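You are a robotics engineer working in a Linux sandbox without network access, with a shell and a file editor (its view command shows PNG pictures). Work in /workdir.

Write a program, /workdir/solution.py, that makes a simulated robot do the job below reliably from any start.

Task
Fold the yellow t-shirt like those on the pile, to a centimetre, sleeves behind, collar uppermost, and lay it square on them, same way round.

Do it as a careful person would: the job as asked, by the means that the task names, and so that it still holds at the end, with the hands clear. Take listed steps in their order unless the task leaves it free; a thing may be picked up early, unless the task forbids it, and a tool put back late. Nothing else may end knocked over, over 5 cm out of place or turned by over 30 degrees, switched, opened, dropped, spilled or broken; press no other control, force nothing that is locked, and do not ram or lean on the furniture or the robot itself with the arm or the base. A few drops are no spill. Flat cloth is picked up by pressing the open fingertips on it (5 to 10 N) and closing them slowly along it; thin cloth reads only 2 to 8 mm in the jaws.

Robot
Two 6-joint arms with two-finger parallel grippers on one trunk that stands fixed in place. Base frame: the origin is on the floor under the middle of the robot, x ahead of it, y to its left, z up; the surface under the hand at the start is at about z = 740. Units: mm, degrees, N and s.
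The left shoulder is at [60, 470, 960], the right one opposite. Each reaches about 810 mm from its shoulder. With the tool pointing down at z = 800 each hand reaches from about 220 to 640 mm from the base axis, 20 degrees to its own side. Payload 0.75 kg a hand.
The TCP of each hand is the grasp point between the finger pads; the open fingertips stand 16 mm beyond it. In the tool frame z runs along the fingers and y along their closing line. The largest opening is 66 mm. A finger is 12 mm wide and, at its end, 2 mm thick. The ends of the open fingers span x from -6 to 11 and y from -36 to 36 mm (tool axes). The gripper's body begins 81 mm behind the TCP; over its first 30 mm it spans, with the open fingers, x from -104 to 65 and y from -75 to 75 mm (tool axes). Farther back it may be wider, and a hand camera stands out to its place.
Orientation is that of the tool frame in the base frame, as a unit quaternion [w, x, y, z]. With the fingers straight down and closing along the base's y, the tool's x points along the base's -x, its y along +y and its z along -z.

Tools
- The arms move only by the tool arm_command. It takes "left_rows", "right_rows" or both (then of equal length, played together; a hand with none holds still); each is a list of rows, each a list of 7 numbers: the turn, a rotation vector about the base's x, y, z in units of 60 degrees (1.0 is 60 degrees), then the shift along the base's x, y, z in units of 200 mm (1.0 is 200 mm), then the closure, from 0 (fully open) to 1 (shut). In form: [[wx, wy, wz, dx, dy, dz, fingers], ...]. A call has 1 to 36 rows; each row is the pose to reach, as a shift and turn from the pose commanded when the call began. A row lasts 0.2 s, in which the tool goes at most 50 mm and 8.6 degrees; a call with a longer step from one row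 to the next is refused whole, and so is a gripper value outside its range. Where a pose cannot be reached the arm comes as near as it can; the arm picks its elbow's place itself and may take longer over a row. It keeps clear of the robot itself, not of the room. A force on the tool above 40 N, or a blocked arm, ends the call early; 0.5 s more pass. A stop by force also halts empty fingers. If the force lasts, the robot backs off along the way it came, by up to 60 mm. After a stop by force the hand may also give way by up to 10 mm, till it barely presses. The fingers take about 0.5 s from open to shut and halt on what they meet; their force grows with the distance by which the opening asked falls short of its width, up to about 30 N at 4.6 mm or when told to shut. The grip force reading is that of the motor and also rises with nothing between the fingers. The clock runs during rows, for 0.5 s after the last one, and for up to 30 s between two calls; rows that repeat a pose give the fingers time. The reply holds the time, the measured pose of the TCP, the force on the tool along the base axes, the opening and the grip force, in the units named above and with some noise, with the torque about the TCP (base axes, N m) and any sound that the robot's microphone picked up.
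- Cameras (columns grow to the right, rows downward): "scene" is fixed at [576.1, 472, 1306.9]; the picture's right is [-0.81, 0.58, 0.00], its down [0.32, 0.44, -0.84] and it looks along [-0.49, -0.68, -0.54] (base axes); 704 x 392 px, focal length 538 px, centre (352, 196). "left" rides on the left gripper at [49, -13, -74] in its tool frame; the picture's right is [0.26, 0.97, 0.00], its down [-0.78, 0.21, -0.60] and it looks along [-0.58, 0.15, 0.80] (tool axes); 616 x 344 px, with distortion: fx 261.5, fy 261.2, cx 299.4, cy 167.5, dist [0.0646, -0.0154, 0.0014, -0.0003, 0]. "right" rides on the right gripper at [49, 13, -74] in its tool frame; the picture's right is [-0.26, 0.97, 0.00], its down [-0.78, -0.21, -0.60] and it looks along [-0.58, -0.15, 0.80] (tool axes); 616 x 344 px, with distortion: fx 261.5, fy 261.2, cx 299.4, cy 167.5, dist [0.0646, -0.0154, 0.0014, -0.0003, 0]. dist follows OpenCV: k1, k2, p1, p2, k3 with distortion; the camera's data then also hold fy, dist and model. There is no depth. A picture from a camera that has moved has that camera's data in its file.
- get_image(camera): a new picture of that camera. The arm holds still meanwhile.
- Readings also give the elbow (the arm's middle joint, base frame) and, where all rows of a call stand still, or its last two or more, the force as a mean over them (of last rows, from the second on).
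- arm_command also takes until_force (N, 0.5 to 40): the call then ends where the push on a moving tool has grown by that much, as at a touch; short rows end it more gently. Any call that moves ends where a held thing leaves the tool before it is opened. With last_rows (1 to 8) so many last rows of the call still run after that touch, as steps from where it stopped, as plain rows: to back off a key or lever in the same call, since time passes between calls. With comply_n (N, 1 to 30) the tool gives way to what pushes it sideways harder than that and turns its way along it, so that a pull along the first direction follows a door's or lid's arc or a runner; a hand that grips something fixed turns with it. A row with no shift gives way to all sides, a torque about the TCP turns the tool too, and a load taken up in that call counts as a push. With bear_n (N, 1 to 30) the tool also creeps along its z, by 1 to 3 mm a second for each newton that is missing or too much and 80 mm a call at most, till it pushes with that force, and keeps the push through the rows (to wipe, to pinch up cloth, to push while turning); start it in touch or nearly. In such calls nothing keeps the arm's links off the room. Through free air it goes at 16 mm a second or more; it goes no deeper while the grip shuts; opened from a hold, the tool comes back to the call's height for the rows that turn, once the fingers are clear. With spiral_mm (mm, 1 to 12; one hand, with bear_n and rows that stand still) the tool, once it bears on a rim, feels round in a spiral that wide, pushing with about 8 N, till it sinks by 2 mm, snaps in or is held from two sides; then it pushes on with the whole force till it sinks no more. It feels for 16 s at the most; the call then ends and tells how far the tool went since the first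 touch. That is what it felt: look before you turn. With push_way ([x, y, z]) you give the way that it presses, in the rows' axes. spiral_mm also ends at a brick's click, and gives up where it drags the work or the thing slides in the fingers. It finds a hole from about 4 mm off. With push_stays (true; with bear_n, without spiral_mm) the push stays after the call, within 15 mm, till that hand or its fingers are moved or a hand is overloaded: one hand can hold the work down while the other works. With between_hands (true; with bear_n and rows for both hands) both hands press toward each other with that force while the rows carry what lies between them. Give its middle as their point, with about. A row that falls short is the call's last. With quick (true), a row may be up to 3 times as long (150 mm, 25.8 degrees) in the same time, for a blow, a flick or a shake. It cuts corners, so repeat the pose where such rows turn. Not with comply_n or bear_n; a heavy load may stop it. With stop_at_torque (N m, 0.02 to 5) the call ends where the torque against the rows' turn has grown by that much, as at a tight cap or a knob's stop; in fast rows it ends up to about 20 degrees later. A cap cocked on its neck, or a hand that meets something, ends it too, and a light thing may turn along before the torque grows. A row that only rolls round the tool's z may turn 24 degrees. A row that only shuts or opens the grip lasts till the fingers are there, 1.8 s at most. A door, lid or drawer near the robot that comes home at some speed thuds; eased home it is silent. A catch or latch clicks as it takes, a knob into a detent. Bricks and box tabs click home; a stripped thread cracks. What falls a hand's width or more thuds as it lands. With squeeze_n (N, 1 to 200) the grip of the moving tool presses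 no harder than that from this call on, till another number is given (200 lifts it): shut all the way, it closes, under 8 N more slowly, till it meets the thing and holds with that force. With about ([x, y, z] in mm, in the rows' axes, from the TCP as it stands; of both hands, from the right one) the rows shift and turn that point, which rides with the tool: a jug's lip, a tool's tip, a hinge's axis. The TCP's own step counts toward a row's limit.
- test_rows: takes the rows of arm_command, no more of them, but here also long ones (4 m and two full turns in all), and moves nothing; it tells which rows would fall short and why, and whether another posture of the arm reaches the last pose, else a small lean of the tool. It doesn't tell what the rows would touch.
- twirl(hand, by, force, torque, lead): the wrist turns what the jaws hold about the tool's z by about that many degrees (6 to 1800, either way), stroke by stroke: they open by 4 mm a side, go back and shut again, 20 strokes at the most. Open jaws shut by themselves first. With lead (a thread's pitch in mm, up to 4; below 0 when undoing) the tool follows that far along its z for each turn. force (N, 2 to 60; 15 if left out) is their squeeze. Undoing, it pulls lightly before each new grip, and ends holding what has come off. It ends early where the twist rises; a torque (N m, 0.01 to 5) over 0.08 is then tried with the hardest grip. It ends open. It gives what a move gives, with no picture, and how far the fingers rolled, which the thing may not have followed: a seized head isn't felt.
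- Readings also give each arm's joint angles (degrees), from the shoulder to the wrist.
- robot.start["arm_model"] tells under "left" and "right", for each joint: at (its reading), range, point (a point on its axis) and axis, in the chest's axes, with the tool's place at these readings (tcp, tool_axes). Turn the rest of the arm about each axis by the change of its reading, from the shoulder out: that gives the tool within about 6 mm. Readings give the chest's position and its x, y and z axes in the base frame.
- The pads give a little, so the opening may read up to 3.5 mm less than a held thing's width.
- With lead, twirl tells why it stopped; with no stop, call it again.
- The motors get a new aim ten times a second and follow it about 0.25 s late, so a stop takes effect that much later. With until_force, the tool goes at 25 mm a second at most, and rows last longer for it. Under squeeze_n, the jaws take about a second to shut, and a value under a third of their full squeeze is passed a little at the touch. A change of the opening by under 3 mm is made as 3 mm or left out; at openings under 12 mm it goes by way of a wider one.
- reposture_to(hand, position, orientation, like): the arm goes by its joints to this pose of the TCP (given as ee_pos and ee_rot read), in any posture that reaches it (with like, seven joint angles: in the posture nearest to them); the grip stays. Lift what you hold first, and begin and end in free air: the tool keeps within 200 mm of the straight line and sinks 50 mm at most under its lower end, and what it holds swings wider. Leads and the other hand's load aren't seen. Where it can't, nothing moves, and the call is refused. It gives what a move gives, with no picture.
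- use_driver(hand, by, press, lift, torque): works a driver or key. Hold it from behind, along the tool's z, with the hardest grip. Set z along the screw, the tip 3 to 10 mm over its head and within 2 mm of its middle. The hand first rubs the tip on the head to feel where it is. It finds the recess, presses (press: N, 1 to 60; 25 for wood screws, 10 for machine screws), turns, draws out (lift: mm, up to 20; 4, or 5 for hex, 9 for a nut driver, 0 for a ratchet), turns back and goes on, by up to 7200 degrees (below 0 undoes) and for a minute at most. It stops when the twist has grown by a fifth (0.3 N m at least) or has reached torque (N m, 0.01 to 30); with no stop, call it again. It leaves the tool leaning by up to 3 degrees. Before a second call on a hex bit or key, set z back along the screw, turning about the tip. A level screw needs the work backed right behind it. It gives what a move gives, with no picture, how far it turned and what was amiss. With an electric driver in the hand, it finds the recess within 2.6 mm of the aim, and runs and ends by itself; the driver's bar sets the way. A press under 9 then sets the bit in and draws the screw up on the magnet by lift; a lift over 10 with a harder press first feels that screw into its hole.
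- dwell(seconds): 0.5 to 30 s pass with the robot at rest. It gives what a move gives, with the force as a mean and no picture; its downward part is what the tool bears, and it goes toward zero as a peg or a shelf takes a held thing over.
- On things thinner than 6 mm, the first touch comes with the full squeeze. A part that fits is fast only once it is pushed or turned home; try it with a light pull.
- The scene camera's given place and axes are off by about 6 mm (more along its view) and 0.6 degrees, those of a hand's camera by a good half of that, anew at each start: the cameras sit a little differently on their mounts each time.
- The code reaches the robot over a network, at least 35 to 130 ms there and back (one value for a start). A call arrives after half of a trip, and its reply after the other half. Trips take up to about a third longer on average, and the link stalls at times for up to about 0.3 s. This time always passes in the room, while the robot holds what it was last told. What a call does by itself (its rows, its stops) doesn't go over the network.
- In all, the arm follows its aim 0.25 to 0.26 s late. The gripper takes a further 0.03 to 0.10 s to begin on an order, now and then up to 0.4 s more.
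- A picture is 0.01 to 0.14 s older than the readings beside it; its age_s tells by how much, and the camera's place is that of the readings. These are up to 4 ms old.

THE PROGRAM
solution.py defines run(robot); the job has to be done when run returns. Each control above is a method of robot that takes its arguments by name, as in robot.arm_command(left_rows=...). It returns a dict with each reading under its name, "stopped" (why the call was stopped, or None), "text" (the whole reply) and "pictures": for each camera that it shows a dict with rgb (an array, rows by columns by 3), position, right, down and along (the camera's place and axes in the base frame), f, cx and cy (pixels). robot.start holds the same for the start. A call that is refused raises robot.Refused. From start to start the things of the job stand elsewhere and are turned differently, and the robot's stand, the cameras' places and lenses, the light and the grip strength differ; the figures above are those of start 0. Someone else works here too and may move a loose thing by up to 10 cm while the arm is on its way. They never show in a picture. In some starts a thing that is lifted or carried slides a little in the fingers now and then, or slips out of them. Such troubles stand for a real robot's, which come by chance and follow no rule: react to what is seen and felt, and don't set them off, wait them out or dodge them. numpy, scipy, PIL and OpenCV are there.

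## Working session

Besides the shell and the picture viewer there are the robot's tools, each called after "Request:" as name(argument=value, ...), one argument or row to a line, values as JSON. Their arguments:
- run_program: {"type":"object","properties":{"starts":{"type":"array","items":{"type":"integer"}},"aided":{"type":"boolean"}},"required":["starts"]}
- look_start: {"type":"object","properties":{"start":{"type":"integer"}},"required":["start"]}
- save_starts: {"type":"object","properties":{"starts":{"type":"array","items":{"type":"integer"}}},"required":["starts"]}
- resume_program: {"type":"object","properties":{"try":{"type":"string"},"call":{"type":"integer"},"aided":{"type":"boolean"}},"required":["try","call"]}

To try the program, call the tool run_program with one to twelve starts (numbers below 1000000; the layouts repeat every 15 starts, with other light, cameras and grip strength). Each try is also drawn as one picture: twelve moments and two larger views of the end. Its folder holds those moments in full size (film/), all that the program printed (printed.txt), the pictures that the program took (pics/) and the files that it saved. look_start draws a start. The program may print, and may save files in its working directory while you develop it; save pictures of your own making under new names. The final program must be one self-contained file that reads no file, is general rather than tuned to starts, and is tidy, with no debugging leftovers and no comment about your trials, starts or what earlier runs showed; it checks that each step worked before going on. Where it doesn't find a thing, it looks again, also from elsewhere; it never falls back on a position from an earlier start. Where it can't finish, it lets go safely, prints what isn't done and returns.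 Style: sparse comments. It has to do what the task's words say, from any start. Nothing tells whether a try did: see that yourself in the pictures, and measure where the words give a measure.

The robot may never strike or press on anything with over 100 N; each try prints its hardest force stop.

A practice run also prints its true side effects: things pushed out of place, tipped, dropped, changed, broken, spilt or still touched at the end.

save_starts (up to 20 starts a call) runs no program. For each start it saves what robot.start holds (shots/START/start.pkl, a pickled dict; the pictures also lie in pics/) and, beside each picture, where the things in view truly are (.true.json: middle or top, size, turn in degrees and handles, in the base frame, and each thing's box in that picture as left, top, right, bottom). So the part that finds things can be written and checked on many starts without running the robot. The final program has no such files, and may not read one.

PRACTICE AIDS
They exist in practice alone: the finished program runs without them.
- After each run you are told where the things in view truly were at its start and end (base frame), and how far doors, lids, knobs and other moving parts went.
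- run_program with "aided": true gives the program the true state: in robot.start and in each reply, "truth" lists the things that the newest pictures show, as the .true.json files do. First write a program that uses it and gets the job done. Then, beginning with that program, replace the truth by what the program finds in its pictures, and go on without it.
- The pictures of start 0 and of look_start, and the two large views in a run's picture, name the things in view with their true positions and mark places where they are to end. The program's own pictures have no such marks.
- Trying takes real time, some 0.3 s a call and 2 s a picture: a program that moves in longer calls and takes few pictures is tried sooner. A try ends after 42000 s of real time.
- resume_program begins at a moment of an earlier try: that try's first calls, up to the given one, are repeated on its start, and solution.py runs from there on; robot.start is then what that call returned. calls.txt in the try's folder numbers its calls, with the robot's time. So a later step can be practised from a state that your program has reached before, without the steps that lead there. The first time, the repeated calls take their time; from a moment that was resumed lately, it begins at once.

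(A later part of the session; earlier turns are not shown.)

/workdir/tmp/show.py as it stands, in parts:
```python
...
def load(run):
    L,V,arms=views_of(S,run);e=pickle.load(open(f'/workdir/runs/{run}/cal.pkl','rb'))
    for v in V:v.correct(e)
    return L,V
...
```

```bash
cd /workdir; cat tmp/show.py; cat tmp/pin.py; cat tmp/dry.py; cat dev/mock.py; cat tmp/notes.txt | head -50; ls runs/015_start35 runs/015_start35/film; cat runs/015_start35/notes.txt | cut -c1-170 | head -150
```

```text
import sys;sys.path.insert(0,'/workdir/dev')
from off import *
S=module(('core','see','shape'))
def groups(V):
    G=[];prev=None
    for v in V:
        if v.camera=='scene' or v.eye[2]<1040 or v.n<14:continue
        if prev is None or v.n-prev>2:G.append([])
        G[-1].append(v);prev=v.n
    return [W for W in G if len(W)>1]
def load(run):
    L,V,arms=views_of(S,run);e=pickle.load(open(f'/workdir/runs/{run}/cal.pkl','rb'))
    for v in V:v.correct(e)
    return L,V
if __name__=='__main__':
    ims=[];cols=int(sys.argv[1]);res=float(sys.argv[2]);g=S.Grid((190,-250),(680,250),res)
    for spec in sys.argv[3:]:
        run,*sel=spec.split(':');L,V=load(run);G=groups(V)
        for i in (map(int,sel[0].split(',')) if sel else range(len(G))):
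            if i>=len(G):ims.append(np.zeros((9,9,3),np.uint8));continue
            W=G[i];ims.append(annotate(mosaic(S,W,g,8),g,W[-1].truth,f'{run[9:]} n={W[0].n}')[0])
    sheet(ims,cols,'/workdir/tmp/a.png')
import sys,pickle,numpy as np
from scipy.spatial.transform import Rotation
for run in sys.argv[1:]:
    L=[d for d in pickle.load(open(f'/workdir/runs/{run}/log.pkl','rb')) if d['tag']=='arm_command'];line=run[9:]+':'
    for a,b,c in zip(L,L[1:],L[2:]):
        o=''
        for h in('left','right'):
            r=b['args'].get(h+'_rows')
            if r and r[-1][6]==1 and a[h+'_opening']>15 and a[h+'_ee_pos'][2]<860:
                R=Rotation.from_quat(np.roll(a[h+'_ee_rot'],-1)).as_matrix()
                o+=' %sz%dF%d %.1f>%.1f'%(h[0],a[h+'_ee_pos'][2]+16*R[2,2]-740,a[h+'_contact_force'][2],b[h+'_opening'],c[h+'_opening'])
        if o:line+='|'+o+('!' if b['stopped'] else '')
    print(line)
import sys,os,pickle,numpy as np;sys.path[:0]=['/workdir','/workdir/dev']
P=pickle.load(open('/workdir/tmp/piles.pkl','rb'))
import solution as S
from mock import Mock
os.chdir('/workdir/tmp')
S.calibrate=lambda v,e:(e,0)
def mk(half,F):
    g=S.Grid((130,-560),(830,620),2.0);half=np.array(half,float);m=g.draw(F(np.vstack([half,half[::-1]*[1,-1]])));return S.Shape(g,m,np.zeros_like(m))
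push0=S.push
for k in map(int,sys.argv[1:]):
    print('==',k)
    S.which=lambda:k;lay=k%15;W=S.Frame((242,min(0,S.BASKETS[lay][1]-215)),0)
    flat=[(12,0),(0,47),(40,115),(95,222),(165,187),(162,144),(385,144),(385,0)];strip=[(12,0),(0,47),(25,90),(385,90),(385,0)]
    heap=mk([(-100,0),(-80,70),(0,110),(80,70),(100,0)],S.Frame(S.CENTRES[lay],0))
    flop=[(0,0),(0,210),(30,220),(70,144),(255,144),(255,0)]
    seq=[heap,mk(flop,S.Frame((295,0),0) if k in(34,38,41) else S.Frame((560,0),180)),mk(flat,W),mk(flat,W),mk(strip,W),mk([(213,0),(213,90),(387,90),(412,47),(400,0)],W)]
    it=iter(seq);S.find_shirt=lambda *a:next(it)
    st={'p':S.Frame(P[lay][:2],P[lay][2])}
    def push(rig,h,a,b,f):
        push0(rig,h,a,b,f);p=complex(*st['p'].origin);t=st['p'].angle;r=(a-p)/S.spin(t)
        for _ in range(20):
            l=r*S.spin(t);w=(b-a)/20;tw=(l.conjugate()*w).imag/(80**2+abs(l)**2);p+=w-1j*tw*l;t+=np.degrees(tw)
        st['p']=S.Frame((p.real,p.imag),t);print(' %s(%d,%d,%d)'%(h[0],p.real,p.imag,t),end='')
    S.push=push;S.true_pile=lambda spy:st['p']
    tr0=getattr(S,'tr0',S.transfer);S.tr0=tr0;S.transfer=lambda *a:(print(' T',end=''),tr0(*a))
    m=Mock(lay,S);S.run(m);print(P[lay],m.st['t'])
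# Kinematic stand-in for dry runs: checks row limits and reach, no physics.
import pickle, numpy as np, sys, os, json
from scipy.spatial.transform import Rotation
class Mock:
    class Refused(Exception): pass
    def __init__(s,k,mod,truth=None):
        s.start=pickle.load(open(f'/workdir/shots/{k}/start.pkl','rb'))
        T={}
        for c in('scene','left','right'):
            for t in json.load(open(f'/workdir/shots/{k}/pics/000_{c}.true.json'))['things']:T[t['name']+str(t['centre'])]=t
        s.start['truth']=list(T.values());s.st=dict(s.start);s.mod=mod;s.tr=truth
        s.arms={h:mod.Arm(h,s.start) for h in('left','right')}
    def arm_command(s,**kw):
        st=dict(s.st);text='';n=0
        for h in('left','right'):
            rows=kw.get(h+'_rows')
            if not rows:continue
            assert len(rows)<=36;n=len(rows)
            p0=np.array(st[h+'_ee_pos']);R0=Rotation.from_quat(np.roll(st[h+'_ee_rot'],-1));pp,RR=p0,R0
            for i,r in enumerate(rows):
                p=p0+np.array(r[3:6])*200;R=Rotation.from_rotvec(np.array(r[:3])*60,degrees=True)*R0
                assert np.linalg.norm(p-pp)<=50.01,(h,i,np.linalg.norm(p-pp));assert np.degrees((R*RR.inv()).magnitude())<=8.61
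                M=R.as_matrix();room=s.arms[h].room(p+16*M[:,2],M)
                if room<0:print('   ROOM',h,i,np.round(p),round(room))
                pp,RR=p,R
            st[h+'_ee_pos']=p.tolist();st[h+'_ee_rot']=np.roll(R.as_quat(),1).tolist();st[h+'_opening']=max(2,66*(1-r[6]))
        st['t']+=n*0.2+0.5;st['text']=text;st['pictures']={};st['stopped']=None
        if s.tr:st['truth']=s.tr(st)
        s.st=st;return st
    def get_image(s,camera):
        return dict(pictures={camera:s.start['pictures'][camera]},text='',stopped=None,truth=s.st['truth'])
{'U': (1, 3), 'H': 0, 'd': 5, 'tg': 25, 'tu': 115, 'tp': 25}
[1] t=1.5 r=0 rows=5 | l [ 270  330 1080] e[-98 132  88] F[ 0 -1  0] o66.0 | r [ 280 -330 1080] e[  17 -209   22] F[0 0 0] o66.0
[5] t=4.8 r=0 rows=14 | l [ 480  330 1020] e[210   0 -60] F[ 0 -1  0] o66.0 | r [ 333 -498 1071] e[  53 -168   -9] F[0 0 0] o66.0
[8] t=7.7 r=0 rows=12 | l [ 313   11 1009] e[-167 -319  -11] F[ 0 -1  0] o66.0 | r [ 331 -369 1060] e[ -2 128 -11] F[0 0 0] o66.0
[11] t=10.6 r=0 rows=12 | l [336 169 988] e[ 23 158 -21] F[ 0 -1  0] o66.0 | r [ 336 -155  988] e[  5 214 -72] F[0 0 0] o66.0
cal 0 [0. 0. 0. 0. 0. 0. 0. 0. 0. 0. 0. 0. 0. 0. 0. 0. 0. 0. 0. 0. 0. 0. 0. 0.
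 0. 0. 0. 0. 0. 0.]
[14] t=12.1 r=0 rows=5 | l [316  97 900] e[-20 -72 -88] F[ 0 -1  0] o66.0 | r [372 -84 900] e[ 36  71 -88] F[0 0 0] o66.0
[15] t=13.0 r=0 rows=2 | l [316  97 840] e[  0   0 -60] F[ 0 -1  0] o40.0 | r [372 -84 840] e[  0   0 -60] F[0 0 0] o62.0
[16] t=13.9 r=0 rows=2 | l [316  97 785] e[  0   0 -55] F[ 0 -1  0] o40.0 | r [372 -84 785] e[  0   0 -55] F[0 0 0] o62.0
[17] t=15.2 r=0 rows=4 | l [316  97 734] e[  0   0 -51] F[ 0 -1  0] o40.0 | r [372 -84 734] e[  0   0 -51] F[0 0 0] o62.0
[18] t=17.3 r=0 rows=8 | l [316  97 768] e[ 0  0 34] F[ 0 -1  0] o2.0 | r [372 -84 768] e[ 0  0 34] F[0 0 0] o2.0
[19] t=23.4 r=0 rows=28 | l [275 225 850] e[-41 128  82] F[ 0 -1  0] o39.6 | r [ 275 -225  850] e[ -97 -141   82] F[0 0 0] o39.6
[20] t=25.1 r=0 rows=6 | l [ 410  193 1077] e[135 -32 227] F[ 0 -1  0] o66.0 | r [ 410 -193 1077] e[135  32 227] F[0 0 0] o66.0
[23] t=28.0 r=0 rows=12 | l [ 230    0 1076] e[-180 -192   -1] F[ 0 -1  0] o66.0 | r [ 220 -327 1074] e[-190 -134   -3] F[0 0 0] o66.0
   truth {'top_z': 800, 'own_corners': [[245, 19, 742], [291, -60, 755], [357, -94, 751], [338, 115, 741]], 'lies_open': 0.24, 'neck': [425, -61, 754]}
flopped [531.   0.] 0.0 0.4666666666666667
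[26] t=30.3 r=0 rows=9 | l [512 125 920] e[ 282  125 -156] F[ 0 -1  0] o66.0 | r [ 512 -125  920] e[ 292  202 -154] F[0 0 0] o66.0
[27] t=31.2 r=0 rows=2 | l [526 139 840] e[ 14  14 -80] F[ 0 -1  0] o40.0 | r [ 526 -139  840] e[ 14 -14 -80] F[0 0 0] o40.0
[28] t=32.1 r=0 rows=2 | l [526 139 785] e[  0   0 -55] F[ 0 -1  0] o40.0 | r [ 526 -139  785] e[  0   0 -55] F[0 0 0] o40.0
[29] t=33.4 r=0 rows=4 | l [526 139 734] e[  0   0 -51] F[ 0 -1  0] o40.0 | r [ 526 -139  734] e[  0   0 -51] F[0 0 0] o40.0
[30] t=35.3 r=0 rows=7 | l [512 125 768] e[-14 -14  34] F[ 0 -1  0] o2.0 | r [ 512 -125  768] e[-14  14  34] F[0 0 0] o2.0
[31] t=41.8 r=0 rows=30 | l [593 123 756] e[ 81  -2 -12] F[ 0 -1  0] o2.0 | r [ 593 -123  756] e[ 81   2 -12] F[0 0 0] o2.0
[32] t=43.7 r=0 rows=7 | l [606 136 844] e[13 13 88] F[ 0 -1  0] o26.4 | r [ 606 -136  844] e[ 13 -13  88] F[0 0 0] o26.4
[33] t=46.0 r=0 rows=9 | l [ 415  193 1077] e[-191   57  233] F[ 0 -1  0] o66.0 | r [ 415 -193 1077] e[-191  -57  233] F[0 0 0] o66.0
[36] t=48.9 r=0 rows=12 | l [ 275    0 1076] e[-140 -192   -1] F[ 0 -1  0] o66.0 | r [ 265 -327 1074] e[-150 -134   -3] F[0 0 0] o66.0
   truth {'top_z': 800, 'own_corners': [[245, 19, 742], [291, -60, 755], [357, -94, 751], [338, 115, 741]], 'lies_open': 0.24, 'neck': [425, -61, 754]}
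flat [225.66957414   0.24664182] -0.022015004443140897 1.3802710099809152
[39] t=52.0 r=0 rows=13 | l [283 108 920] e[   7  108 -156] F[ 0 -1  0] o66.0 | r [ 303 -143  920] e[  38  184 -154] F[0 0 0] o66.0
[40] t=52.9 r=0 rows=2 | l [266 116 840] e[-16   8 -80] F[ 0 -1  0] o36.0 | r [ 287 -152  840] e[-16  -9 -80] F[0 0 0] o36.0
[41] t=53.8 r=0 rows=2 | l [266 116 785] e[  0   0 -55] F[ 0 -1  0] o36.0 | r [ 287 -152  785] e[  0   0 -55] F[0 0 0] o36.0
[42] t=55.1 r=0 rows=4 | l [266 116 734] e[  0   0 -51] F[ 0 -1  0] o36.0 | r [ 287 -152  734] e[  0   0 -51] F[0 0 0] o36.0
[43] t=57.0 r=0 rows=7 | l [283 108 768] e[16 -8 34] F[ 0 -1  0] o2.0 | r [ 303 -143  768] e[16  9 34] F[0 0 0] o2.0
[44] t=60.1 r=0 rows=13 | l [258 120 844] e[-24  11  76] F[ 0 -1  0] o26.4 | r [ 279 -156  844] e[-23 -13  76] F[0 0 0] o26.4
[45] t=62.0 r=0 rows=7 | l [ 416  193 1077] e[158  73 233] F[ 0 -1  0] o66.0 | r [ 416 -193 1077] e[137 -36 233] F[0 0 0] o66.0
[48] t=64.9 r=0 rows=12 | l [ 276    1 1076] e[-140 -192   -1] F[ 0 -1  0] o66.0 | r [ 266 -326 1074] e[-150 -134   -3] F[0 0 0] o66.0
   truth {'top_z': 800, 'own_corners': [[245, 19, 742], [291, -60, 755], [357, -94, 751], [338, 115, 741]], 'lies_open': 0.24, 'neck': [425, -61, 754]}
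flat [225.66957477   0.24667483] -0.022024568298582962 1.3802706452679203
left [217.  221.5 221.  218.5 215.  213.  211.  208.5 205.  203.  201.  198.5] (118, np.float64(189.0), 25, np.float64(189.0))
right [215.  220.  220.  217.5 215.5 213.  210.  207.5 205.5 203.  200.  197.5] (118, np.float64(188.0), 25, np.float64(188.0))
[51] t=67.2 r=0 rows=9 | l [351 206 840] e[  75  205 -236] F[ 0 -1  0] o36.0 | r [ 351 -204  840] e[  86  122 -234] F[0 0 0] o36.0
[52] t=68.1 r=0 rows=2 | l [351 206 785] e[  0   0 -55] F[ 0 -1  0] o36.0 | r [ 351 -204  785] e[  0   0 -55] F[0 0 0] o36.0
[53] t=69.4 r=0 rows=4 | l [351 206 734] e[  0   0 -51] F[ 0 -1  0] o36.0 | r [ 351 -204  734] e[  0   0 -51] F[0 0 0] o36.0
[54] t=71.3 r=0 rows=7 | l [344 189 768] e[ -8 -16  34] F[ 0 -1  0] o2.0 | r [ 344 -188  768] e[-8 16 34] F[0 0 0] o2.0
[55] t=73.0 r=0 rows=6 | l [328   7 784] e[ -16 -182   16] F[ 0 -1  0] o2.0
[56] t=75.9 r=0 rows=12 | l [327 147 940] e[ -1 140 156] F[ 0 -1  0] o26.4
[57] t=77.6 r=0 rows=6 | r [328  -7 788] e[-16 181  20] F[0 0 0] o2.0
[58] t=80.5 r=0 rows=12 | r [ 327 -148  940] e[  -1 -141  152] F[0 0 0] o26.4
[59] t=83.2 r=0 rows=11 | l [ 416  193 1077] e[ 89  46 137] F[ 0 -1  0] o66.0 | r [ 416 -193 1077] e[ 89 -45 137] F[0 0 0] o66.0
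[62] t=86.1 r=0 rows=12 | l [ 276    1 1076] e[-140 -192   -1] F[ 0 -1  0] o66.0 | r [ 266 -326 1074] e[-150 -134   -3] F[0 0 0] o66.0
runs/015_start35:
cal.pkl
calls.txt
film
film.png
log.pkl
notes.txt
pics
printed.txt
solution.py

runs/015_start35/film:
00_0s.png
01_9s.png
02_47s.png
03_62s.png
04_85s.png
05_98s.png
06_120s.png
07_134s.png
08_159s.png
09_179s.png
10_208s.png
11_228s.png
{'two': 0, 'hd': 30}
[1] t=2.0 r=5 rows=7 | l [ 274  328 1083] e[-47 179  41] F[ 6 -3  1] o66.0 | r [ 285 -328 1080] e[ -38 -187  101] F[5 2 2] o66.0
[5] t=5.7 r=8 rows=14 | l [ 477  330 1023] e[207   0 -57] F[-4  1  0] o66.0 | r [ 324 -456 1074] e[  44 -126   -6] F[-1  0 -1] o66.0
[8] t=8.9 r=7 rows=12 | l [ 355    2 1009] e[-125 -328  -11] F[-1  2  1] o66.0 | r [ 325 -332 1063] e[ -2 127  -8] F[-6 -2 -4] o66.0
[11] t=12.3 r=7 rows=12 | l [381 158 982] e[ 23 158 -26] F[ 8 -8  2] o66.0 | r [ 382 -167  992] e[ 58 163 -68] F[1 0 3] o66.0
cal 814
push right (306-242j) (310-262j) 283
[14] t=33.6 r=47 rows=12 | l [ 322  381 1041] e[-59 223  52] F[ 6 -2  2] o66.0
[15] t=39.0 r=14 rows=24 | r [ 300 -216  877] e[ -81  -50 -111] F[-1  0  2] o0.0
[16] t=40.2 r=3 rows=3 | r [ 299 -217  778] e[  0  -1 -93] F[1 2 3] o0.0
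[17] t=42.2 r=9 rows=7 | r [ 307 -262  747] e[  8 -45 -24] F[ 4  6 -5] o0.0
[18] t=43.5 r=5 rows=4 | r [ 303 -236  872] e[ -6  26 125] F[ 0  0 -3] o0.0
[19] t=47.4 r=9 rows=16 | r [ 269 -371 1095] e[ -34 -139  222] F[-5 -1 -4] o65.6
   pile [(331, -356, 791, 12), (331, -347, 770, 14), (326, -350, 750, 11)]
[21] t=50.2 r=7 rows=11 | l [333  94 880] e[  12 -290 -158] F[-4  6  0] o40.0 | r [429 -87 880] e[ 159  286 -211] F[-7 -6 -1] o62.6
[22] t=51.6 r=4 rows=4 | l [336  89 791] e[ -1   2 -89] F[ 0 -1  2] o40.0 | r [431 -84 789] e[ -1  -1 -92] F[1 1 3] o62.6
[23] t=53.0 r=19 rows=4 | l [339  86 742] e[  1  -1 -43] F[-2  3 10] o40.0 | r [430 -83 740] e[ -1   1 -46] F[-3 -2 10] o62.1
[24] t=55.4 r=73 rows=8 | l [335  92 761] e[-3  6 28] F[ 4 -5 -4] o3.9 | r [425 -88 754] e[-5 -5 20] F[ 3  2 -3] o3.7
[25] t=62.1 r=201 rows=28 | l [566 219 831] e[228 133  62] F[ 0  0 -3] o39.8 | r [ 566 -211  830] e[ 135 -127   61] F[ 1  1 -5] o39.6
[26] t=64.8 r=8 rows=9 | l [ 428  195 1070] e[-144  -22  220] F[12 -9  5] o66.0 | r [ 432 -187 1069] e[-144   24  221] F[12 10  6] o65.6
[29] t=68.0 r=5 rows=12 | l [ 251    6 1066] e[-173 -192  -12] F[  8 -12   6] o66.0 | r [ 244 -326 1078] e[-185 -135    0] F[4 3 2] o65.6
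   truth {'top_z': 777, 'own_corners': [[290, 147, 742], [297, -145, 751], [567, -210, 756], [556, 189, 747]], 'lies_open': 0.72, 'neck': [474, -18, 742]}
flopped [298.19537087  -1.2366478 ] 180.79152726006694 1.5696499546039522
[32] t=72.9 r=10 rows=16 | l [297 144 885] e[  50  136 -191] F[ 0 -1  3] o39.8 | r [ 305 -140  882] e[  64  188 -191] F[-5 -5  0] o39.8
[33] t=74.3 r=3 rows=4 | l [296 145 792] e[ -2   3 -89] F[1 0 3] o39.8 | r [ 308 -136  791] e[  1   0 -89] F[1 1 2] o39.8
[34] t=75.7 r=14 rows=4 | l [297 142 743] e[  0   1 -43] F[-5  5 12] o39.3 | r [ 306 -135  742] e[  0   1 -44] F[ 0 -1 10] o39.4
[35] t=77.7 r=50 rows=7 | l [307 131 762] e[ 9 -7 27] F[ 1 -2 -5] o1.5 | r [ 312 -126  758] e[ 8  9 25] F[-1  0 -5] o2.6
[36] t=85.4 r=133 rows=35 | l [593 127 752] e[280   2 -18] F[-11   7   2] o0.9 | r [ 597 -118  755] e[279   2 -13] F[-11  -7   1] o2.6
[37] t=87.7 r=32 rows=7 | l [606 137 822] e[ 6 15 67] F[13 -7 -3] o26.5 | r [ 611 -128  824] e[  8 -15  67] F[-1  0 -3] o25.8
[38] t=90.7 r=7 rows=11 | l [ 424  196 1069] e[-188   60  227] F[12 -9  6] o65.5 | r [ 431 -186 1069] e[-185  -60  224] F[12  9  5] o66.0
[41] t=93.9 r=8 rows=12 | l [ 285    9 1074] e[-137 -189   -4] F[-7 10 -6] o65.5 | r [ 281 -326 1075] e[-146 -135   -2] F[4 3 2] o66.0
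   truth {'top_z': 770, 'own_corners': [[600, 115, 752], [616, -131, 754], [312, -163, 763], [299, 171, 748]], 'lies_open': 0.89, 'neck': [253, -42, 742]}
flat [244.79499278 -34.93270707] 3.066329213503637 6.5251272358827626
[44] t=97.8 r=8 rows=11 | l [351 166 864] e[  67  159 -212] F[ 2 -2  2] o37.6 | r [ 364 -187  866] e[  86  141 -207] F[ 0 -1  2] o37.9
[45] t=99.0 r=3 rows=3 | l [352 167 791] e[  0   1 -69] F[ 1 -1  3] o37.6 | r [ 364 -186  792] e[ -1  -1 -68] F[1 1 3] o37.9
[46] t=100.4 r=17 rows=4 | l [352 167 741] e[  0   1 -45] F[-1  1  9] o37.6 | r [ 365 -182  742] e[  0   2 -44] F[ 0 -1 10] o37.7
[47] t=102.4 r=58 rows=7 | l [342 155 759] e[-10  -9  25] F[ 0  1 -4] o3.7 | r [ 360 -170  760] e[-5 13 28] F[ 1  1 -4] o4.1
[48] t=104.6 r=49 rows=8 | l [353   6 776] e[   6 -142    7] F[-6  8  2] o3.6
[49] t=107.8 r=103 rows=12 | l [348 141 932] e[ -9 142 156] F[ 6 -7  0] o26.7
[50] t=109.9 r=73 rows=8 | r [356 -80 772] e[-8 84  4] F[-5 -6  2] o4.1
[51] t=112.9 r=58 rows=12 | r [ 371 -220  936] e[  12 -143  165] F[ 5  4 -1] o26.2
[52] t=116.8 r=10 rows=16 | l [ 418  172 1078] e[ 67  32 138] F[-8  5 -4] o65.6 | r [ 443 -213 1078] e[ 73   9 139] F[-10  -7  -6] o66.0
[55] t=120.0 r=7 rows=12 | l [ 262  299 1075] e[-157  126   -3] F[ 3 -3  3] o65.6 | r [ 295  -29 1065] e[-149  186  -12] F[ 9 13  6] o66.0
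   truth {'top_z': 787, 'own_corners': [[603, 88, 750], [610, -101, 747], [313, -72, 746], [319, -34, 765]], 'lies_open': 0.63, 'neck': [253, -42, 742]}
widths [ 91.   97.   93.5 100.5 107.  111. ] [107. 102.  95. 100. 104. 104.]
[58] t=123.9 r=9 rows=13 | l [573 103 858] e[ 313 -197 -214] F[-7  8  1] o37.7
[59] t=125.0 r=3 rows=3 | l [576 102 789] e[ -1   4 -73] F[ 2 -1  3] o37.7
[60] t=126.4 r=21 rows=4 | l [579  98 746] e[  1   0 -42] F[-5  5 11] o37.6
[61] t=128.4 r=52 rows=7 | l [578  83 751] e[ -2 -12  13] F[10 -9 -5] o4.2
[62] t=130.6 r=62 rows=8 | l [584  55 756] e[  4 -21 -15] F[-8  8  4] o4.2
[63] t=133.6 r=75 rows=12 | l [581 197 925] e[ -7 147 165] F[ 9 -5 -1] o26.4
[64] t=137.5 r=9 rows=16 | l [ 418  172 1078] e[-162  -21  141] F[-9  8 -6] o66.0 | r [ 446 -211 1070] e[ 154 -181   -5] F[12 10  6] o66.0
[67] t=140.8 r=9 rows=12 | l [ 262  299 1075] e[-157  126   -2] F[ 4 -3  3] o66.0 | r [ 296  -28 1063] e[-148  187  -14] F[ 8 12  5] o66.0
   truth {'top_z': 787, 'own_corners': [[617, 38, 745], [611, -108, 747], [316, -69, 746], [325, -31, 763]], 'lies_open': 0.59, 'neck': [256, -36, 742]}
widths [ 85.  101.   90.   90.5  81.   61. ] [105.  100.   93.  104.  110.  111.5]
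[70] t=145.3 r=11 rows=14 | l [257  64 864] e[  -3 -236 -209] F[-3  6  0] o46.1 | r [ 269 -132  866] e[ -23 -101 -209] F[1 2 1] o45.7
[71] t=146.6 r=3 rows=3 | l [258  60 791] e[ -2   3 -70] F[ 1 -1  3] o46.1 | r [ 269 -131  793] e[ -1   1 -68] F[1 1 3] o45.7
[72] t=147.9 r=25 rows=4 | l [259  58 742] e[  0   1 -45] F[-1  1  7] o45.9 | r [ 269 -130  742] e[ -1   1 -45] F[-3 -3 10] o45.6
[73] t=150.0 r=72 rows=7 | l [274  51 756] e[14 -3 21] F[-1  1 -5] o0.0 | r [ 285 -123  763] e[15  8 28] F[ 2  2 -5] o2.7
[74] t=154.0 r=159 rows=16 | l [586  60 799] e[306  17  30] F[-9  7  2] o0.0 | r [598 -98 802] e[308  21  33] F[-12  -7   1] o2.6
[75] t=156.2 r=58 rows=8 | l [612  74 823] e[19 16 20] F[ 2 -1 -4] o26.0 | r [ 625 -106  831] e[ 22 -10  25] F[14  8 -3] o26.0
[76] t=159.2 r=24 rows=11 | l [ 532  176 1061] e[-87 105 214] F[12 -8  5] o66.0 | r [ 558 -204 1066] e[-73 -98 216] F[12  6  4] o66.0
   truth {'top_z': 791, 'own_corners': [[607, 62, 744], [622, -122, 756], [570, -30, 753], [501, -52, 791]], 'lies_open': 0.37, 'neck': [527, -119, 774]}
packet [523. -37.] [103.  117.  109.5] [102.5 102.5 101. ] [ 88.  100.5 100. ] [71.5 98.5 97. ]
push right (350-444j) (367-320j) 114
[79] t=163.8 r=11 rows=15 | l [ 323  382 1042] e[-205  204  -33] F[ 5 -2  3] o66.0
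[80] t=166.6 r=7 rows=11 | r [ 357 -466  874] e[-196 -259 -204] F[1 0 3] o0.0
[81] t=168.0 r=4 rows=3 | r [ 356 -465  774] e[ -1   2 -94] F[-1  0  2] o0.0
[82] t=171.4 r=19 rows=14 | r [ 356 -320  753] e[  1 144 -16] F[-4 -2  3] o0.0
[83] t=172.8 r=4 rows=4 | r [ 371 -345  868] e[ 10 -27 121] F[ 0  1 -4] o0.0
[84] t=175.9 r=8 rows=12 | r [ 271 -260 1092] e[-104   87  220] F[-5 -4 -4] o66.0
   pile [(293, -254, 791, 36), (292, -260, 770, 36), (290, -262, 750, 34)]
TRANSFER 0.0
packet [523. -37.] [103.  117.  109.5] [102.5 102.5 101. ] [ 88.  100.5 100. ] [71.5 98.5 97. ]
[86] t=178.9 r=8 rows=11 | l [411  38 869] e[  91 -345 -169] F[-6  6  1] o42.2 | r [ 418 -102  875] e[ 148  158 -216] F[1 0 3] o42.0
[87] t=180.1 r=3 rows=3 | l [413  35 789] e[ -2   2 -82] F[0 0 3] o42.2 | r [ 418 -103  792] e[ -3   0 -80] F[0 1 3] o42.0
[88] t=181.5 r=16 rows=4 | l [415  33 744] e[  1   0 -44] F[-5  6 10] o42.2 | r [ 420 -101  742] e[  0   1 -46] F[1 1 5] o41.8
[89] t=183.5 r=39 rows=7 | l [429  36 752] e[14  5 15] F[ 3 -4 -4] o1.9 | r [ 437 -104  756] e[15 -2 21] F[ 3  2 -5] o2.0
[90] t=188.0 r=76 rows=19 | l [ 206 -227  816] e[-230 -259   47] F[ 0 14  2] o1.5 | r [ 270 -350  827] e[-173 -249   57] F[ 6  2 -3] o2.0
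[92] t=188.9 r=20 rows=7 | l [ 207 -229  816] e[ 9  6 -6] F[-1 14  2] o1.5 | r [ 267 -353  822] e[-4 -3 -1] F[1 0 2] o2.0
   !! left hand out of reach, approached as far as the arm can: row 1 (row 1: the arm would meet the robot's body; short by 16.0 mm and 0.0 degrees)
[93] t=190.2 r=27 rows=6 | l [ 210 -228  816] e[4 0 0] F[ 0 14  2] o13.4 | r [ 261 -356  813] e[-7 -3 -9] F[ 4  0 -1] o12.9
   !! left hand out of reach, approached as far as the arm can: row 1 (row 1: the arm would meet the robot's body; short by 31.0 mm and 3.0 degrees)
[94] t=191.0 r=13 rows=5 | l [ 214 -228  816] e[4 1 0] F[0 8 2] o26.2 | r [ 256 -361  814] e[-5 -5  1] F[ 5  1 -3] o26.0
   !! left hand out of reach, approached as far as the arm can: row 1 (row 1: the arm would meet the robot's body; short by 42.0 mm and 5.0 degrees)
[95] t=191.8 r=15 rows=5 | l [ 214 -228  816] e[0 0 0] F[1 7 2] o26.2 | r [ 256 -361  815] e[ 0 -1  0] F[ 4  2 -4] o26.0
   !! left hand out of reach, approached as far as the arm can: row 1 (row 1: the arm would meet the robot's body; short by 23.0 mm and 2.0 degrees)
[96] t=192.6 r=25 rows=4 | l [ 214 -228  816] e[0 0 0] F[1 8 4] o26.2 | r [ 255 -362  817] e[-1 -1  3] F[ 5  2 -4] o26.0
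   !! left hand out of reach, approached as far as the arm can: row 1 (row 1: the arm would meet the robot's body; short by 23.0 mm and 2.0 degrees)
[97] t=193.3 r=19 rows=3 | l [ 210 -231  820] e[-4 -3  4] F[2 2 2] o26.2 | r [ 249 -364  838] e[-6 -2 20] F[-1  0 -5] o26.0
   !! left hand out of reach, approached as far as the arm can: row 1 (row 1: the arm would meet the robot's body; short by 23.0 mm and 2.0 degrees)
[98] t=194.3 r=32 rows=2 | l [ 143 -259  880] e[-67 -28  60] F[ 0 -2 -4] o26.4 | r [ 254 -365  902] e[ 5 -1 64] F[ 0  0 -4] o26.0
[99] t=196.7 r=13 rows=9 | l [ 160 -105 1068] e[-12 151 165] F[  1 -10   1] o66.0 | r [ 379 -368 1109] e[126  -3 205] F[-5 -1 -3] o66.0
   truth {'top_z': 840, 'own_corners': [[267, -78, 744], [434, -96, 756], [409, -114, 748], [309, -286, 812]], 'lies_open': 0.49, 'neck': [372, -314, 793]}
   pile [(291, -256, 791, 37), (292, -260, 770, 36), (290, -262, 750, 34)]
push right (290-144j) (348-183j) 295
[103] t=200.6 r=10 rows=14 | l [ 304  374 1049] e[125 466 -28] F[ 5 -1  4] o66.0
[104] t=206.7 r=16 rows=27 | r [ 280 -122  870] e[ -96  246 -237] F[-3 -6  0] o0.0
[105] t=207.9 r=9 rows=3 | r [ 279 -120  774] e[  2  -1 -97] F[1 1 2] o0.0
[106] t=210.4 r=106 rows=10 | r [ 346 -183  747] e[ 68 -63 -24] F[2 4 1] o0.0
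[107] t=211.8 r=47 rows=4 | r [ 336 -159  867] e[-10  23 115] F[ 0  0 -4] o0.0
[108] t=215.3 r=9 rows=14 | r [ 332 -284 1093] e[   0 -130  214] F[3 1 2] o65.6
   pile [(312, -296, 791, 15), (315, -292, 770, 15), (311, -294, 750, 13)]
push right (289-209j) (297-240j) 285
[110] t=219.4 r=11 rows=16 | r [ 286 -183  875] e[ -40  103 -217] F[0 0 2] o0.0
[111] t=220.6 r=13 rows=3 | r [ 285 -184  776] e[  4  -1 -94] F[0 0 2] o0.0
[112] t=222.8 r=129 rows=8 | r [ 293 -240  746] e[ 12 -56 -25] F[2 6 0] o0.0
[113] t=224.1 r=64 rows=4 | r [ 288 -213  867] e[ -5  27 119] F[ 1  0 -4] o0.0
[114] t=227.9 r=14 rows=16 | r [ 268 -347 1091] e[ -18 -137  216] F[6 4 2] o66.0
   pile [(327, -332, 791, 20), (330, -328, 770, 20), (326, -329, 750, 17)]
   truth {'top_z': 835, 'own_corners': [[291, -156, 752], [507, -197, 751], [483, -221, 754], [337, -366, 812]], 'lies_open': 0.5, 'neck': [390, -411, 794]}
```

View /workdir/start0/pics/000_scene.png

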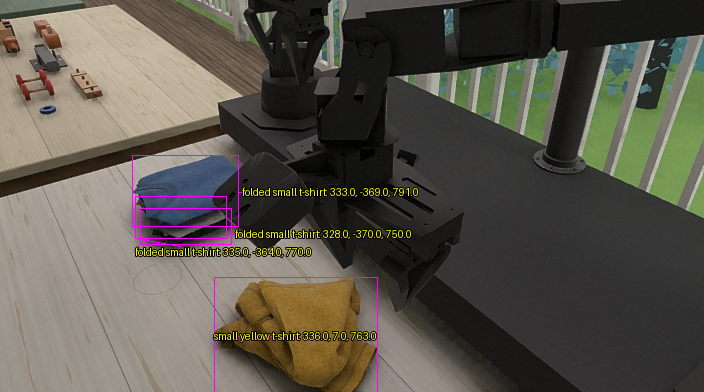

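```bash
cd /workdir; cat dev/off.py; python3 tmp/show.py 5 1.5 015_start35 015_start38 015_start44 015_start43; python3 tmp/pin.py 015_start{30,31,33,34,35,37,38,39,40,41,43,44}
```

```text
# offline helpers
import sys,pickle,types,time,os
import numpy as np
def module(parts=('core','see')):
    m=types.ModuleType('S');src=''.join(open(f'/workdir/dev/{p}.py').read() for p in parts)
    exec(compile(src,'S','exec'),m.__dict__);return m
def views_of(S,run):
    L=pickle.load(open(f'/workdir/runs/{run}/log.pkl','rb'));V=[]
    arms={h:S.Arm(h,L[0]) for h in S.HANDS}
    for n,d in enumerate(L):
        if 'left_ee_pos' in d:last=d
        for k,p in d['pictures'].items():
            if k=='scene':v=S.View(k,p)
            else:
                R=S.Rotation.from_quat(np.roll(last[k+'_ee_rot'],-1)).as_matrix()
                v=S.View(k,p,arms[k],(np.array(last[k+'_ee_pos'])+16*R[:,2],R))
            v.n=n;v.truth=d.get('truth');v.last=last;V.append(v)
    return L,V,arms
def shirt(truth):
    for t in truth or []:
        if 'yellow' in t['name']:return t
import cv2
def mosaic(S,views,grid,height=3):
    P=grid.points(height);acc=0;W=0
    for v in views:
        rgb=v.rgb.astype(np.float32);b=cv2.GaussianBlur(rgb,(0,0),1)
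        ref=np.percentile(b.mean(-1),85)
        dark=(b.max(-1)<0.5*ref)&(b.max(-1)-b.min(-1)<0.12*ref)
        ok=cv2.erode(np.float32(~dark),np.ones((7,7)),borderValue=0)
        ok=cv2.GaussianBlur(ok,(0,0),2)*ok
        d=np.linalg.norm(P-v.eye,axis=-1)
        w=v.warp(ok,P)*v.steepness(P)**8*(v.focal[0]/d)**4
        acc=acc+v.warp(rgb*190/ref,P)*w[...,None];W=W+w
    return np.clip(acc/(W[...,None]+1e-12),0,255).astype(np.uint8)
def annotate(img,grid,truth=None,text='',zoom=1,ticks=100):
    im=cv2.resize(np.ascontiguousarray(img[::-1,::-1]),None,fx=zoom,fy=zoom,interpolation=cv2.INTER_CUBIC)
    px=lambda p:tuple(int(round(a)) for a in ((np.array(grid.shape)-0.5-grid.cells(p[:2]))*zoom)[::-1])
    for x in range(-1000,1000,ticks):
        cv2.putText(im,str(x),(0,px([x,0])[1]+4),0,0.33,(255,255,255));cv2.putText(im,str(x),(px([0,x])[0]-10,im.shape[0]-3),0,0.33,(255,255,255))
        for y in range(-1000,1000,ticks):cv2.drawMarker(im,px([x,y]),(0,0,0),cv2.MARKER_CROSS,5)
    t=shirt(truth)
    if t and 'own_corners' in t:
        for p in t['own_corners']:cv2.circle(im,px(p),3,(255,0,0),1)
        if 'neck' in t:cv2.circle(im,px(t['neck']),3,(0,0,255),1)
    cv2.putText(im,text,(30,14),0,0.5,(255,0,0))
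    return im,px
def sheet(ims,cols,out):
    H=max(i.shape[0] for i in ims);W=max(i.shape[1] for i in ims);rows=(len(ims)+cols-1)//cols
    M=np.zeros((rows*H,cols*W,3),np.uint8)
    for j,i in enumerate(ims):M[j//cols*H:j//cols*H+i.shape[0],j%cols*W:j%cols*W+i.shape[1]]=i
    cv2.imwrite(out,M[...,::-1])
30:| lz1F9 4.2>39.0 rz0F25 1.6>39.7| lz0F13 3.5>2.2 rz2F18 2.6>2.2| lz4F8 2.2>2.2 rz-3F11 2.2>2.2| lz5F6 2.6>2.6 rz0F13 2.2>2.2| lz4F8 2.2>2.2 rz2F20 3.2>3.2| lz1F9 2.6>2.6 rz7F17 7.0>6.4
31:| lz3F17 5.0>39.2 rz18F24 39.7>39.4!| lz2F14 2.4>2.2 rz6F2 3.5>3.5| lz4F10 2.4>2.4 rz7F9 2.2>2.0| lz6F11 2.5>2.3 rz5F4 2.2>2.2| lz3F14 0.0>0.0 rz6F2 3.2>3.1| lz4F11 3.1>2.9 rz15F13 4.6>4.6
33:| lz3F10 4.3>39.4 rz0F15 2.9>39.7| lz5F11 1.7>1.2 rz0F10 2.6>2.6| lz2F8 2.6>2.6 rz2F7 2.0>2.0| lz27F1 25.5>12.5 rz5F13 24.9>12.5| lz23F2 12.5>1.2 rz5F16 12.5>4.1| lz12F2 0.0>0.0 rz2F2 2.0>2.0| lz9F3 1.7>1.7 rz3F8 0.0>0.0
34:| lz2F10 4.1>39.8 rz3F10 2.1>40.0| lz0F9 2.3>2.3 rz5F6 2.5>2.5| lz5F11 2.3>2.3 rz13F7 3.9>2.8| lz4F7 2.3>2.1 rz9F9 2.3>2.3| lz1F9 2.3>2.3 rz4F12 2.5>2.1| lz5F12 1.8>1.8 rz13F12 0.0>0.0
35:| lz2F10 3.9>39.8 rz0F9 3.7>39.6| lz3F11 1.5>0.9 rz1F9 2.6>2.6| lz1F8 3.7>3.6 rz1F10 4.1>4.1| lz6F10 4.2>4.2| lz2F6 0.0>0.0 rz1F9 2.7>2.6| lz3F10 1.9>1.5 rz2F5 2.0>2.0
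37:| lz3F10 4.6>39.4 rz4F14 2.2>39.2| lz6F10 2.2>2.2 rz6F13 2.4>2.2| lz1F7 2.2>2.2 rz6F8 2.4>2.4| lz4F6 2.4>2.4 rz3F10 2.2>2.2| lz6F12 3.0>2.7 rz6F12 2.7>2.4| lz7F9 4.6>4.6 rz7F11 3.0>2.4
38:| lz1F12 3.9>39.4 rz0F11 2.7>39.8| lz1F9 2.0>2.0 rz0F3 3.5>3.5| lz4F13 3.1>3.1 rz3F9 4.3>4.3| rz3F5 2.3>2.3| lz3F13 2.7>2.3 rz2F7 3.1>3.1| lz4F12 3.1>3.1 rz5F9 7.0>6.6
39:| lz5F18 4.0>40.0 rz6F11 2.2>39.2| lz4F18 1.8>1.8 rz7F8 2.5>2.5| lz5F12 1.4>1.4 rz7F10 1.8>1.8| lz15F7 2.5>2.2 rz3F7 1.8>1.8| lz5F13 2.2>2.2 rz8F6 3.2>3.2| lz12F14 7.2>4.3 rz14F13 3.2>2.9
40:| lz6F9 3.8>39.8 rz2F16 2.4>39.3| lz7F10 1.4>1.0 rz4F20 2.6>2.5
41:| lz3F10 3.8>39.7 rz3F10 1.9>40.0| lz0F7 2.2>2.2 rz4F6 2.6>2.6| lz7F8 2.2>2.2 rz6F8 2.2>2.2| lz19F3 25.9>0.0 rz5F9 24.6>2.2| lz19F2 0.0>0.0 rz5F12 2.2>2.2
43:| lz1F8 4.1>40.0 rz3F13 3.3>39.3| lz3F9 2.2>2.1 rz4F11 2.9>2.8| lz1F11 3.5>3.5 rz4F11 4.1>4.1| lz4F7 4.1>4.1 rz19F2 0.0>0.0
44:| lz1F12 4.5>39.5 rz0F14 1.8>39.5| lz2F12 2.1>1.8 rz3F16 3.5>3.1| lz3F7 2.1>2.1 rz1F10 3.5>3.5| lz3F7 2.4>2.1 rz1F9 2.1>2.1| lz2F9 2.1>2.1 rz4F10 3.1>3.1| lz7F16 6.3>6.3 rz7F12 7.0>6.6
```

View /workdir/tmp/a.png

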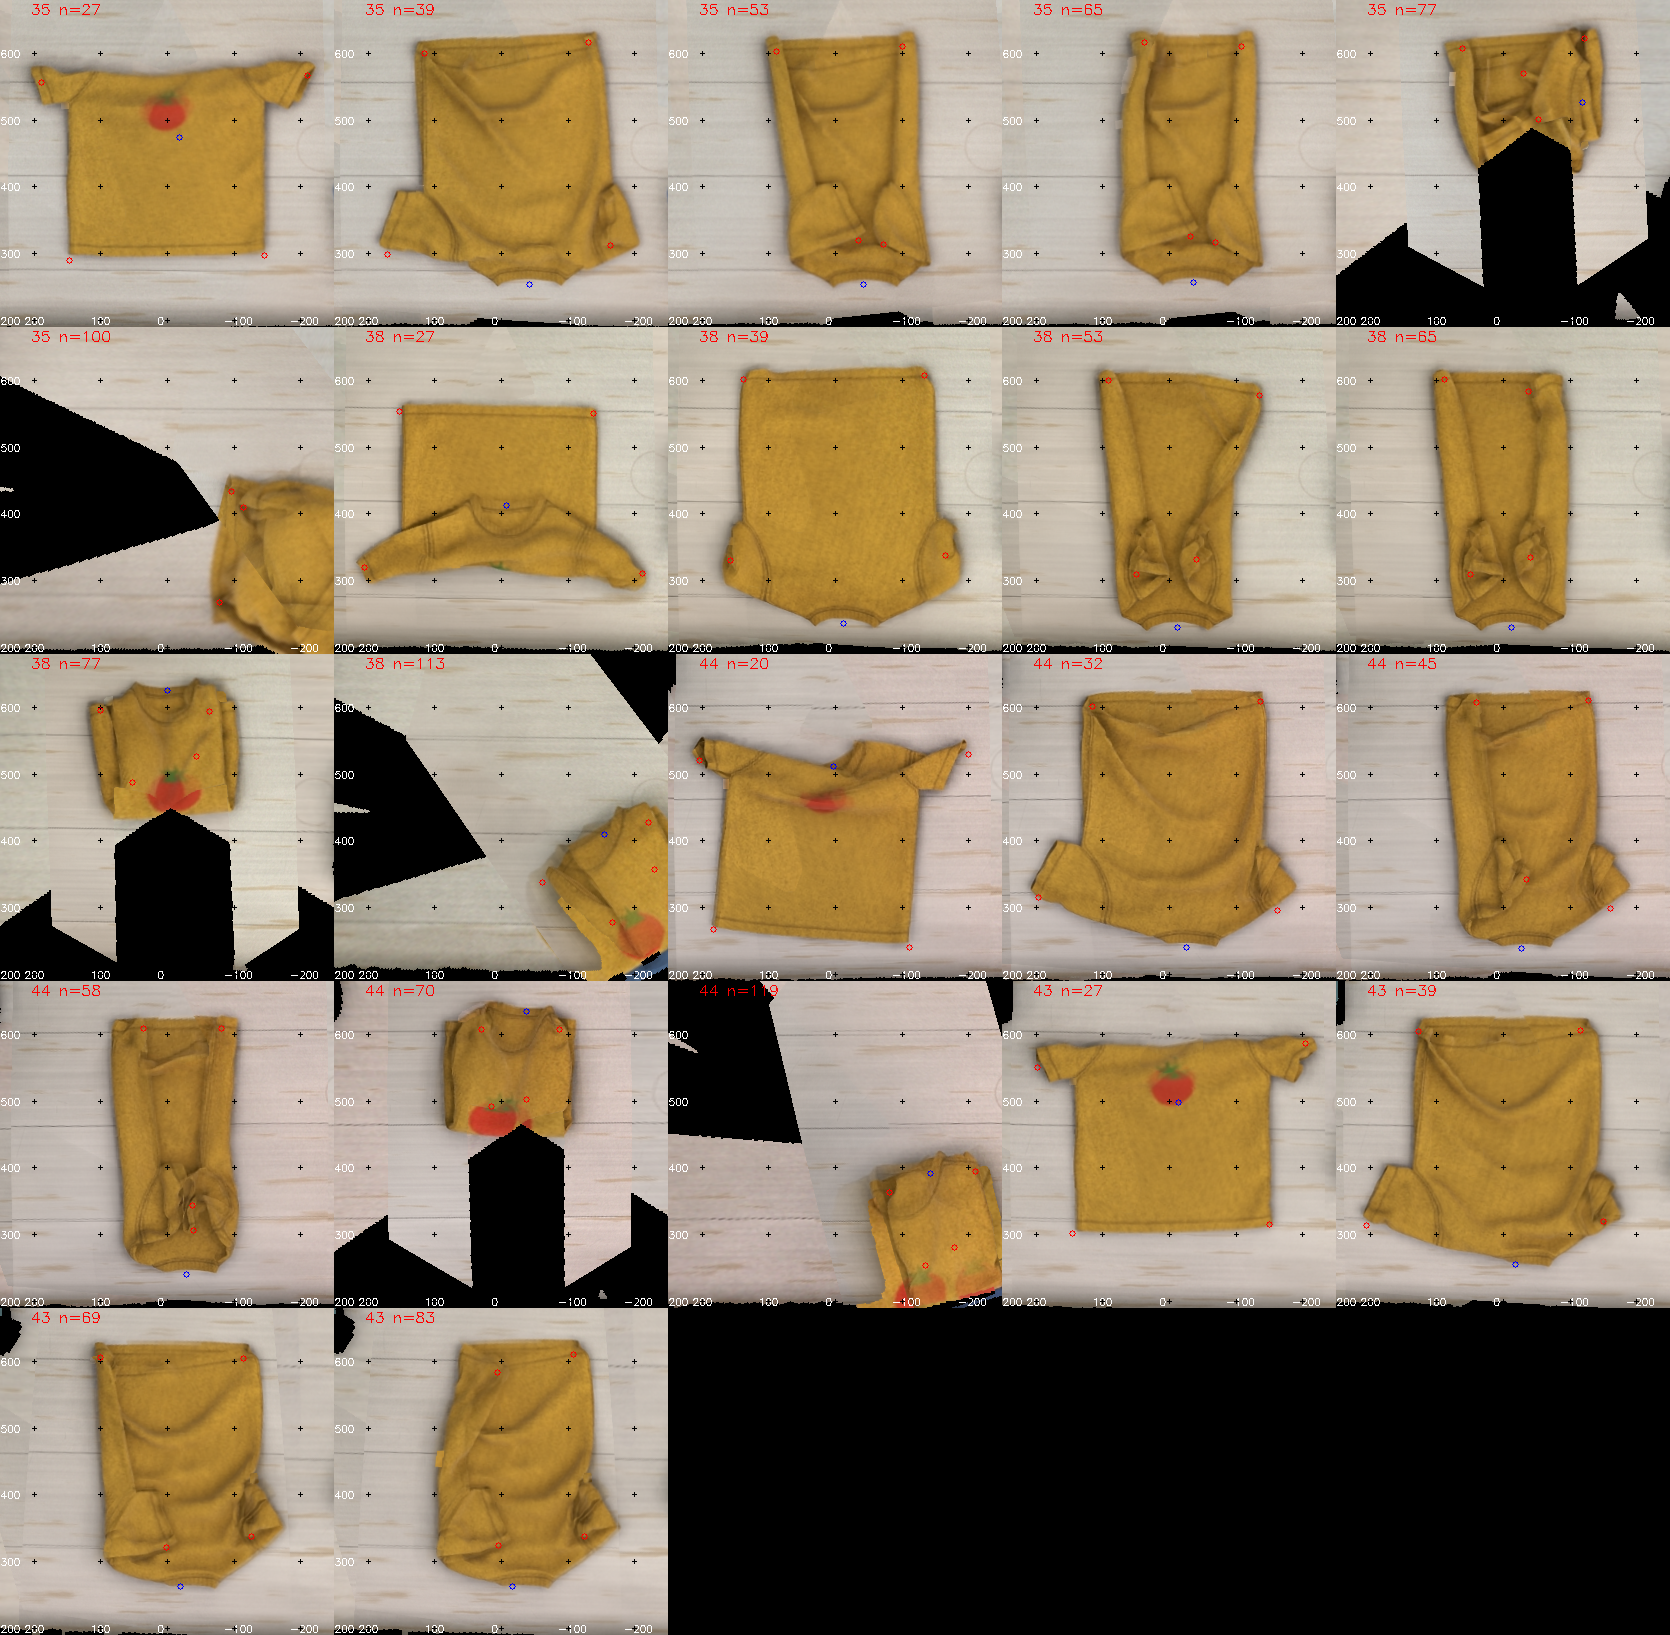

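```bash
cd /workdir; python3 -c "
import pickle;P=pickle.load(open('tmp/piles.pkl','rb'));print(P)"; python3 tmp/show.py 5 1.5 015_start34:0 015_start41:0 009_start15:0 009_start18:0 009_start19:0 009_start20:0 009_start22:0 009_start23:0 009_start24:0 009_start25:0 009_start26:0 009_start27:0 009_start28:0 009_start29:0 015_start41:1
```

```text
{0: (333, -369, -3), 1: (544, -160, 12), 2: (425, -164, 2), 3: (420, -316, -16), 4: (380, -417, 6), 5: (326, -330, 13), 6: (506, -248, 28), 7: (444, -279, 27), 8: (436, -234, -9), 9: (341, -170, -16), 10: (504, -377, 2), 11: (472, -287, 31), 12: (366, -243, 3), 13: (457, -324, -31), 14: (353, -411, 0)}
```

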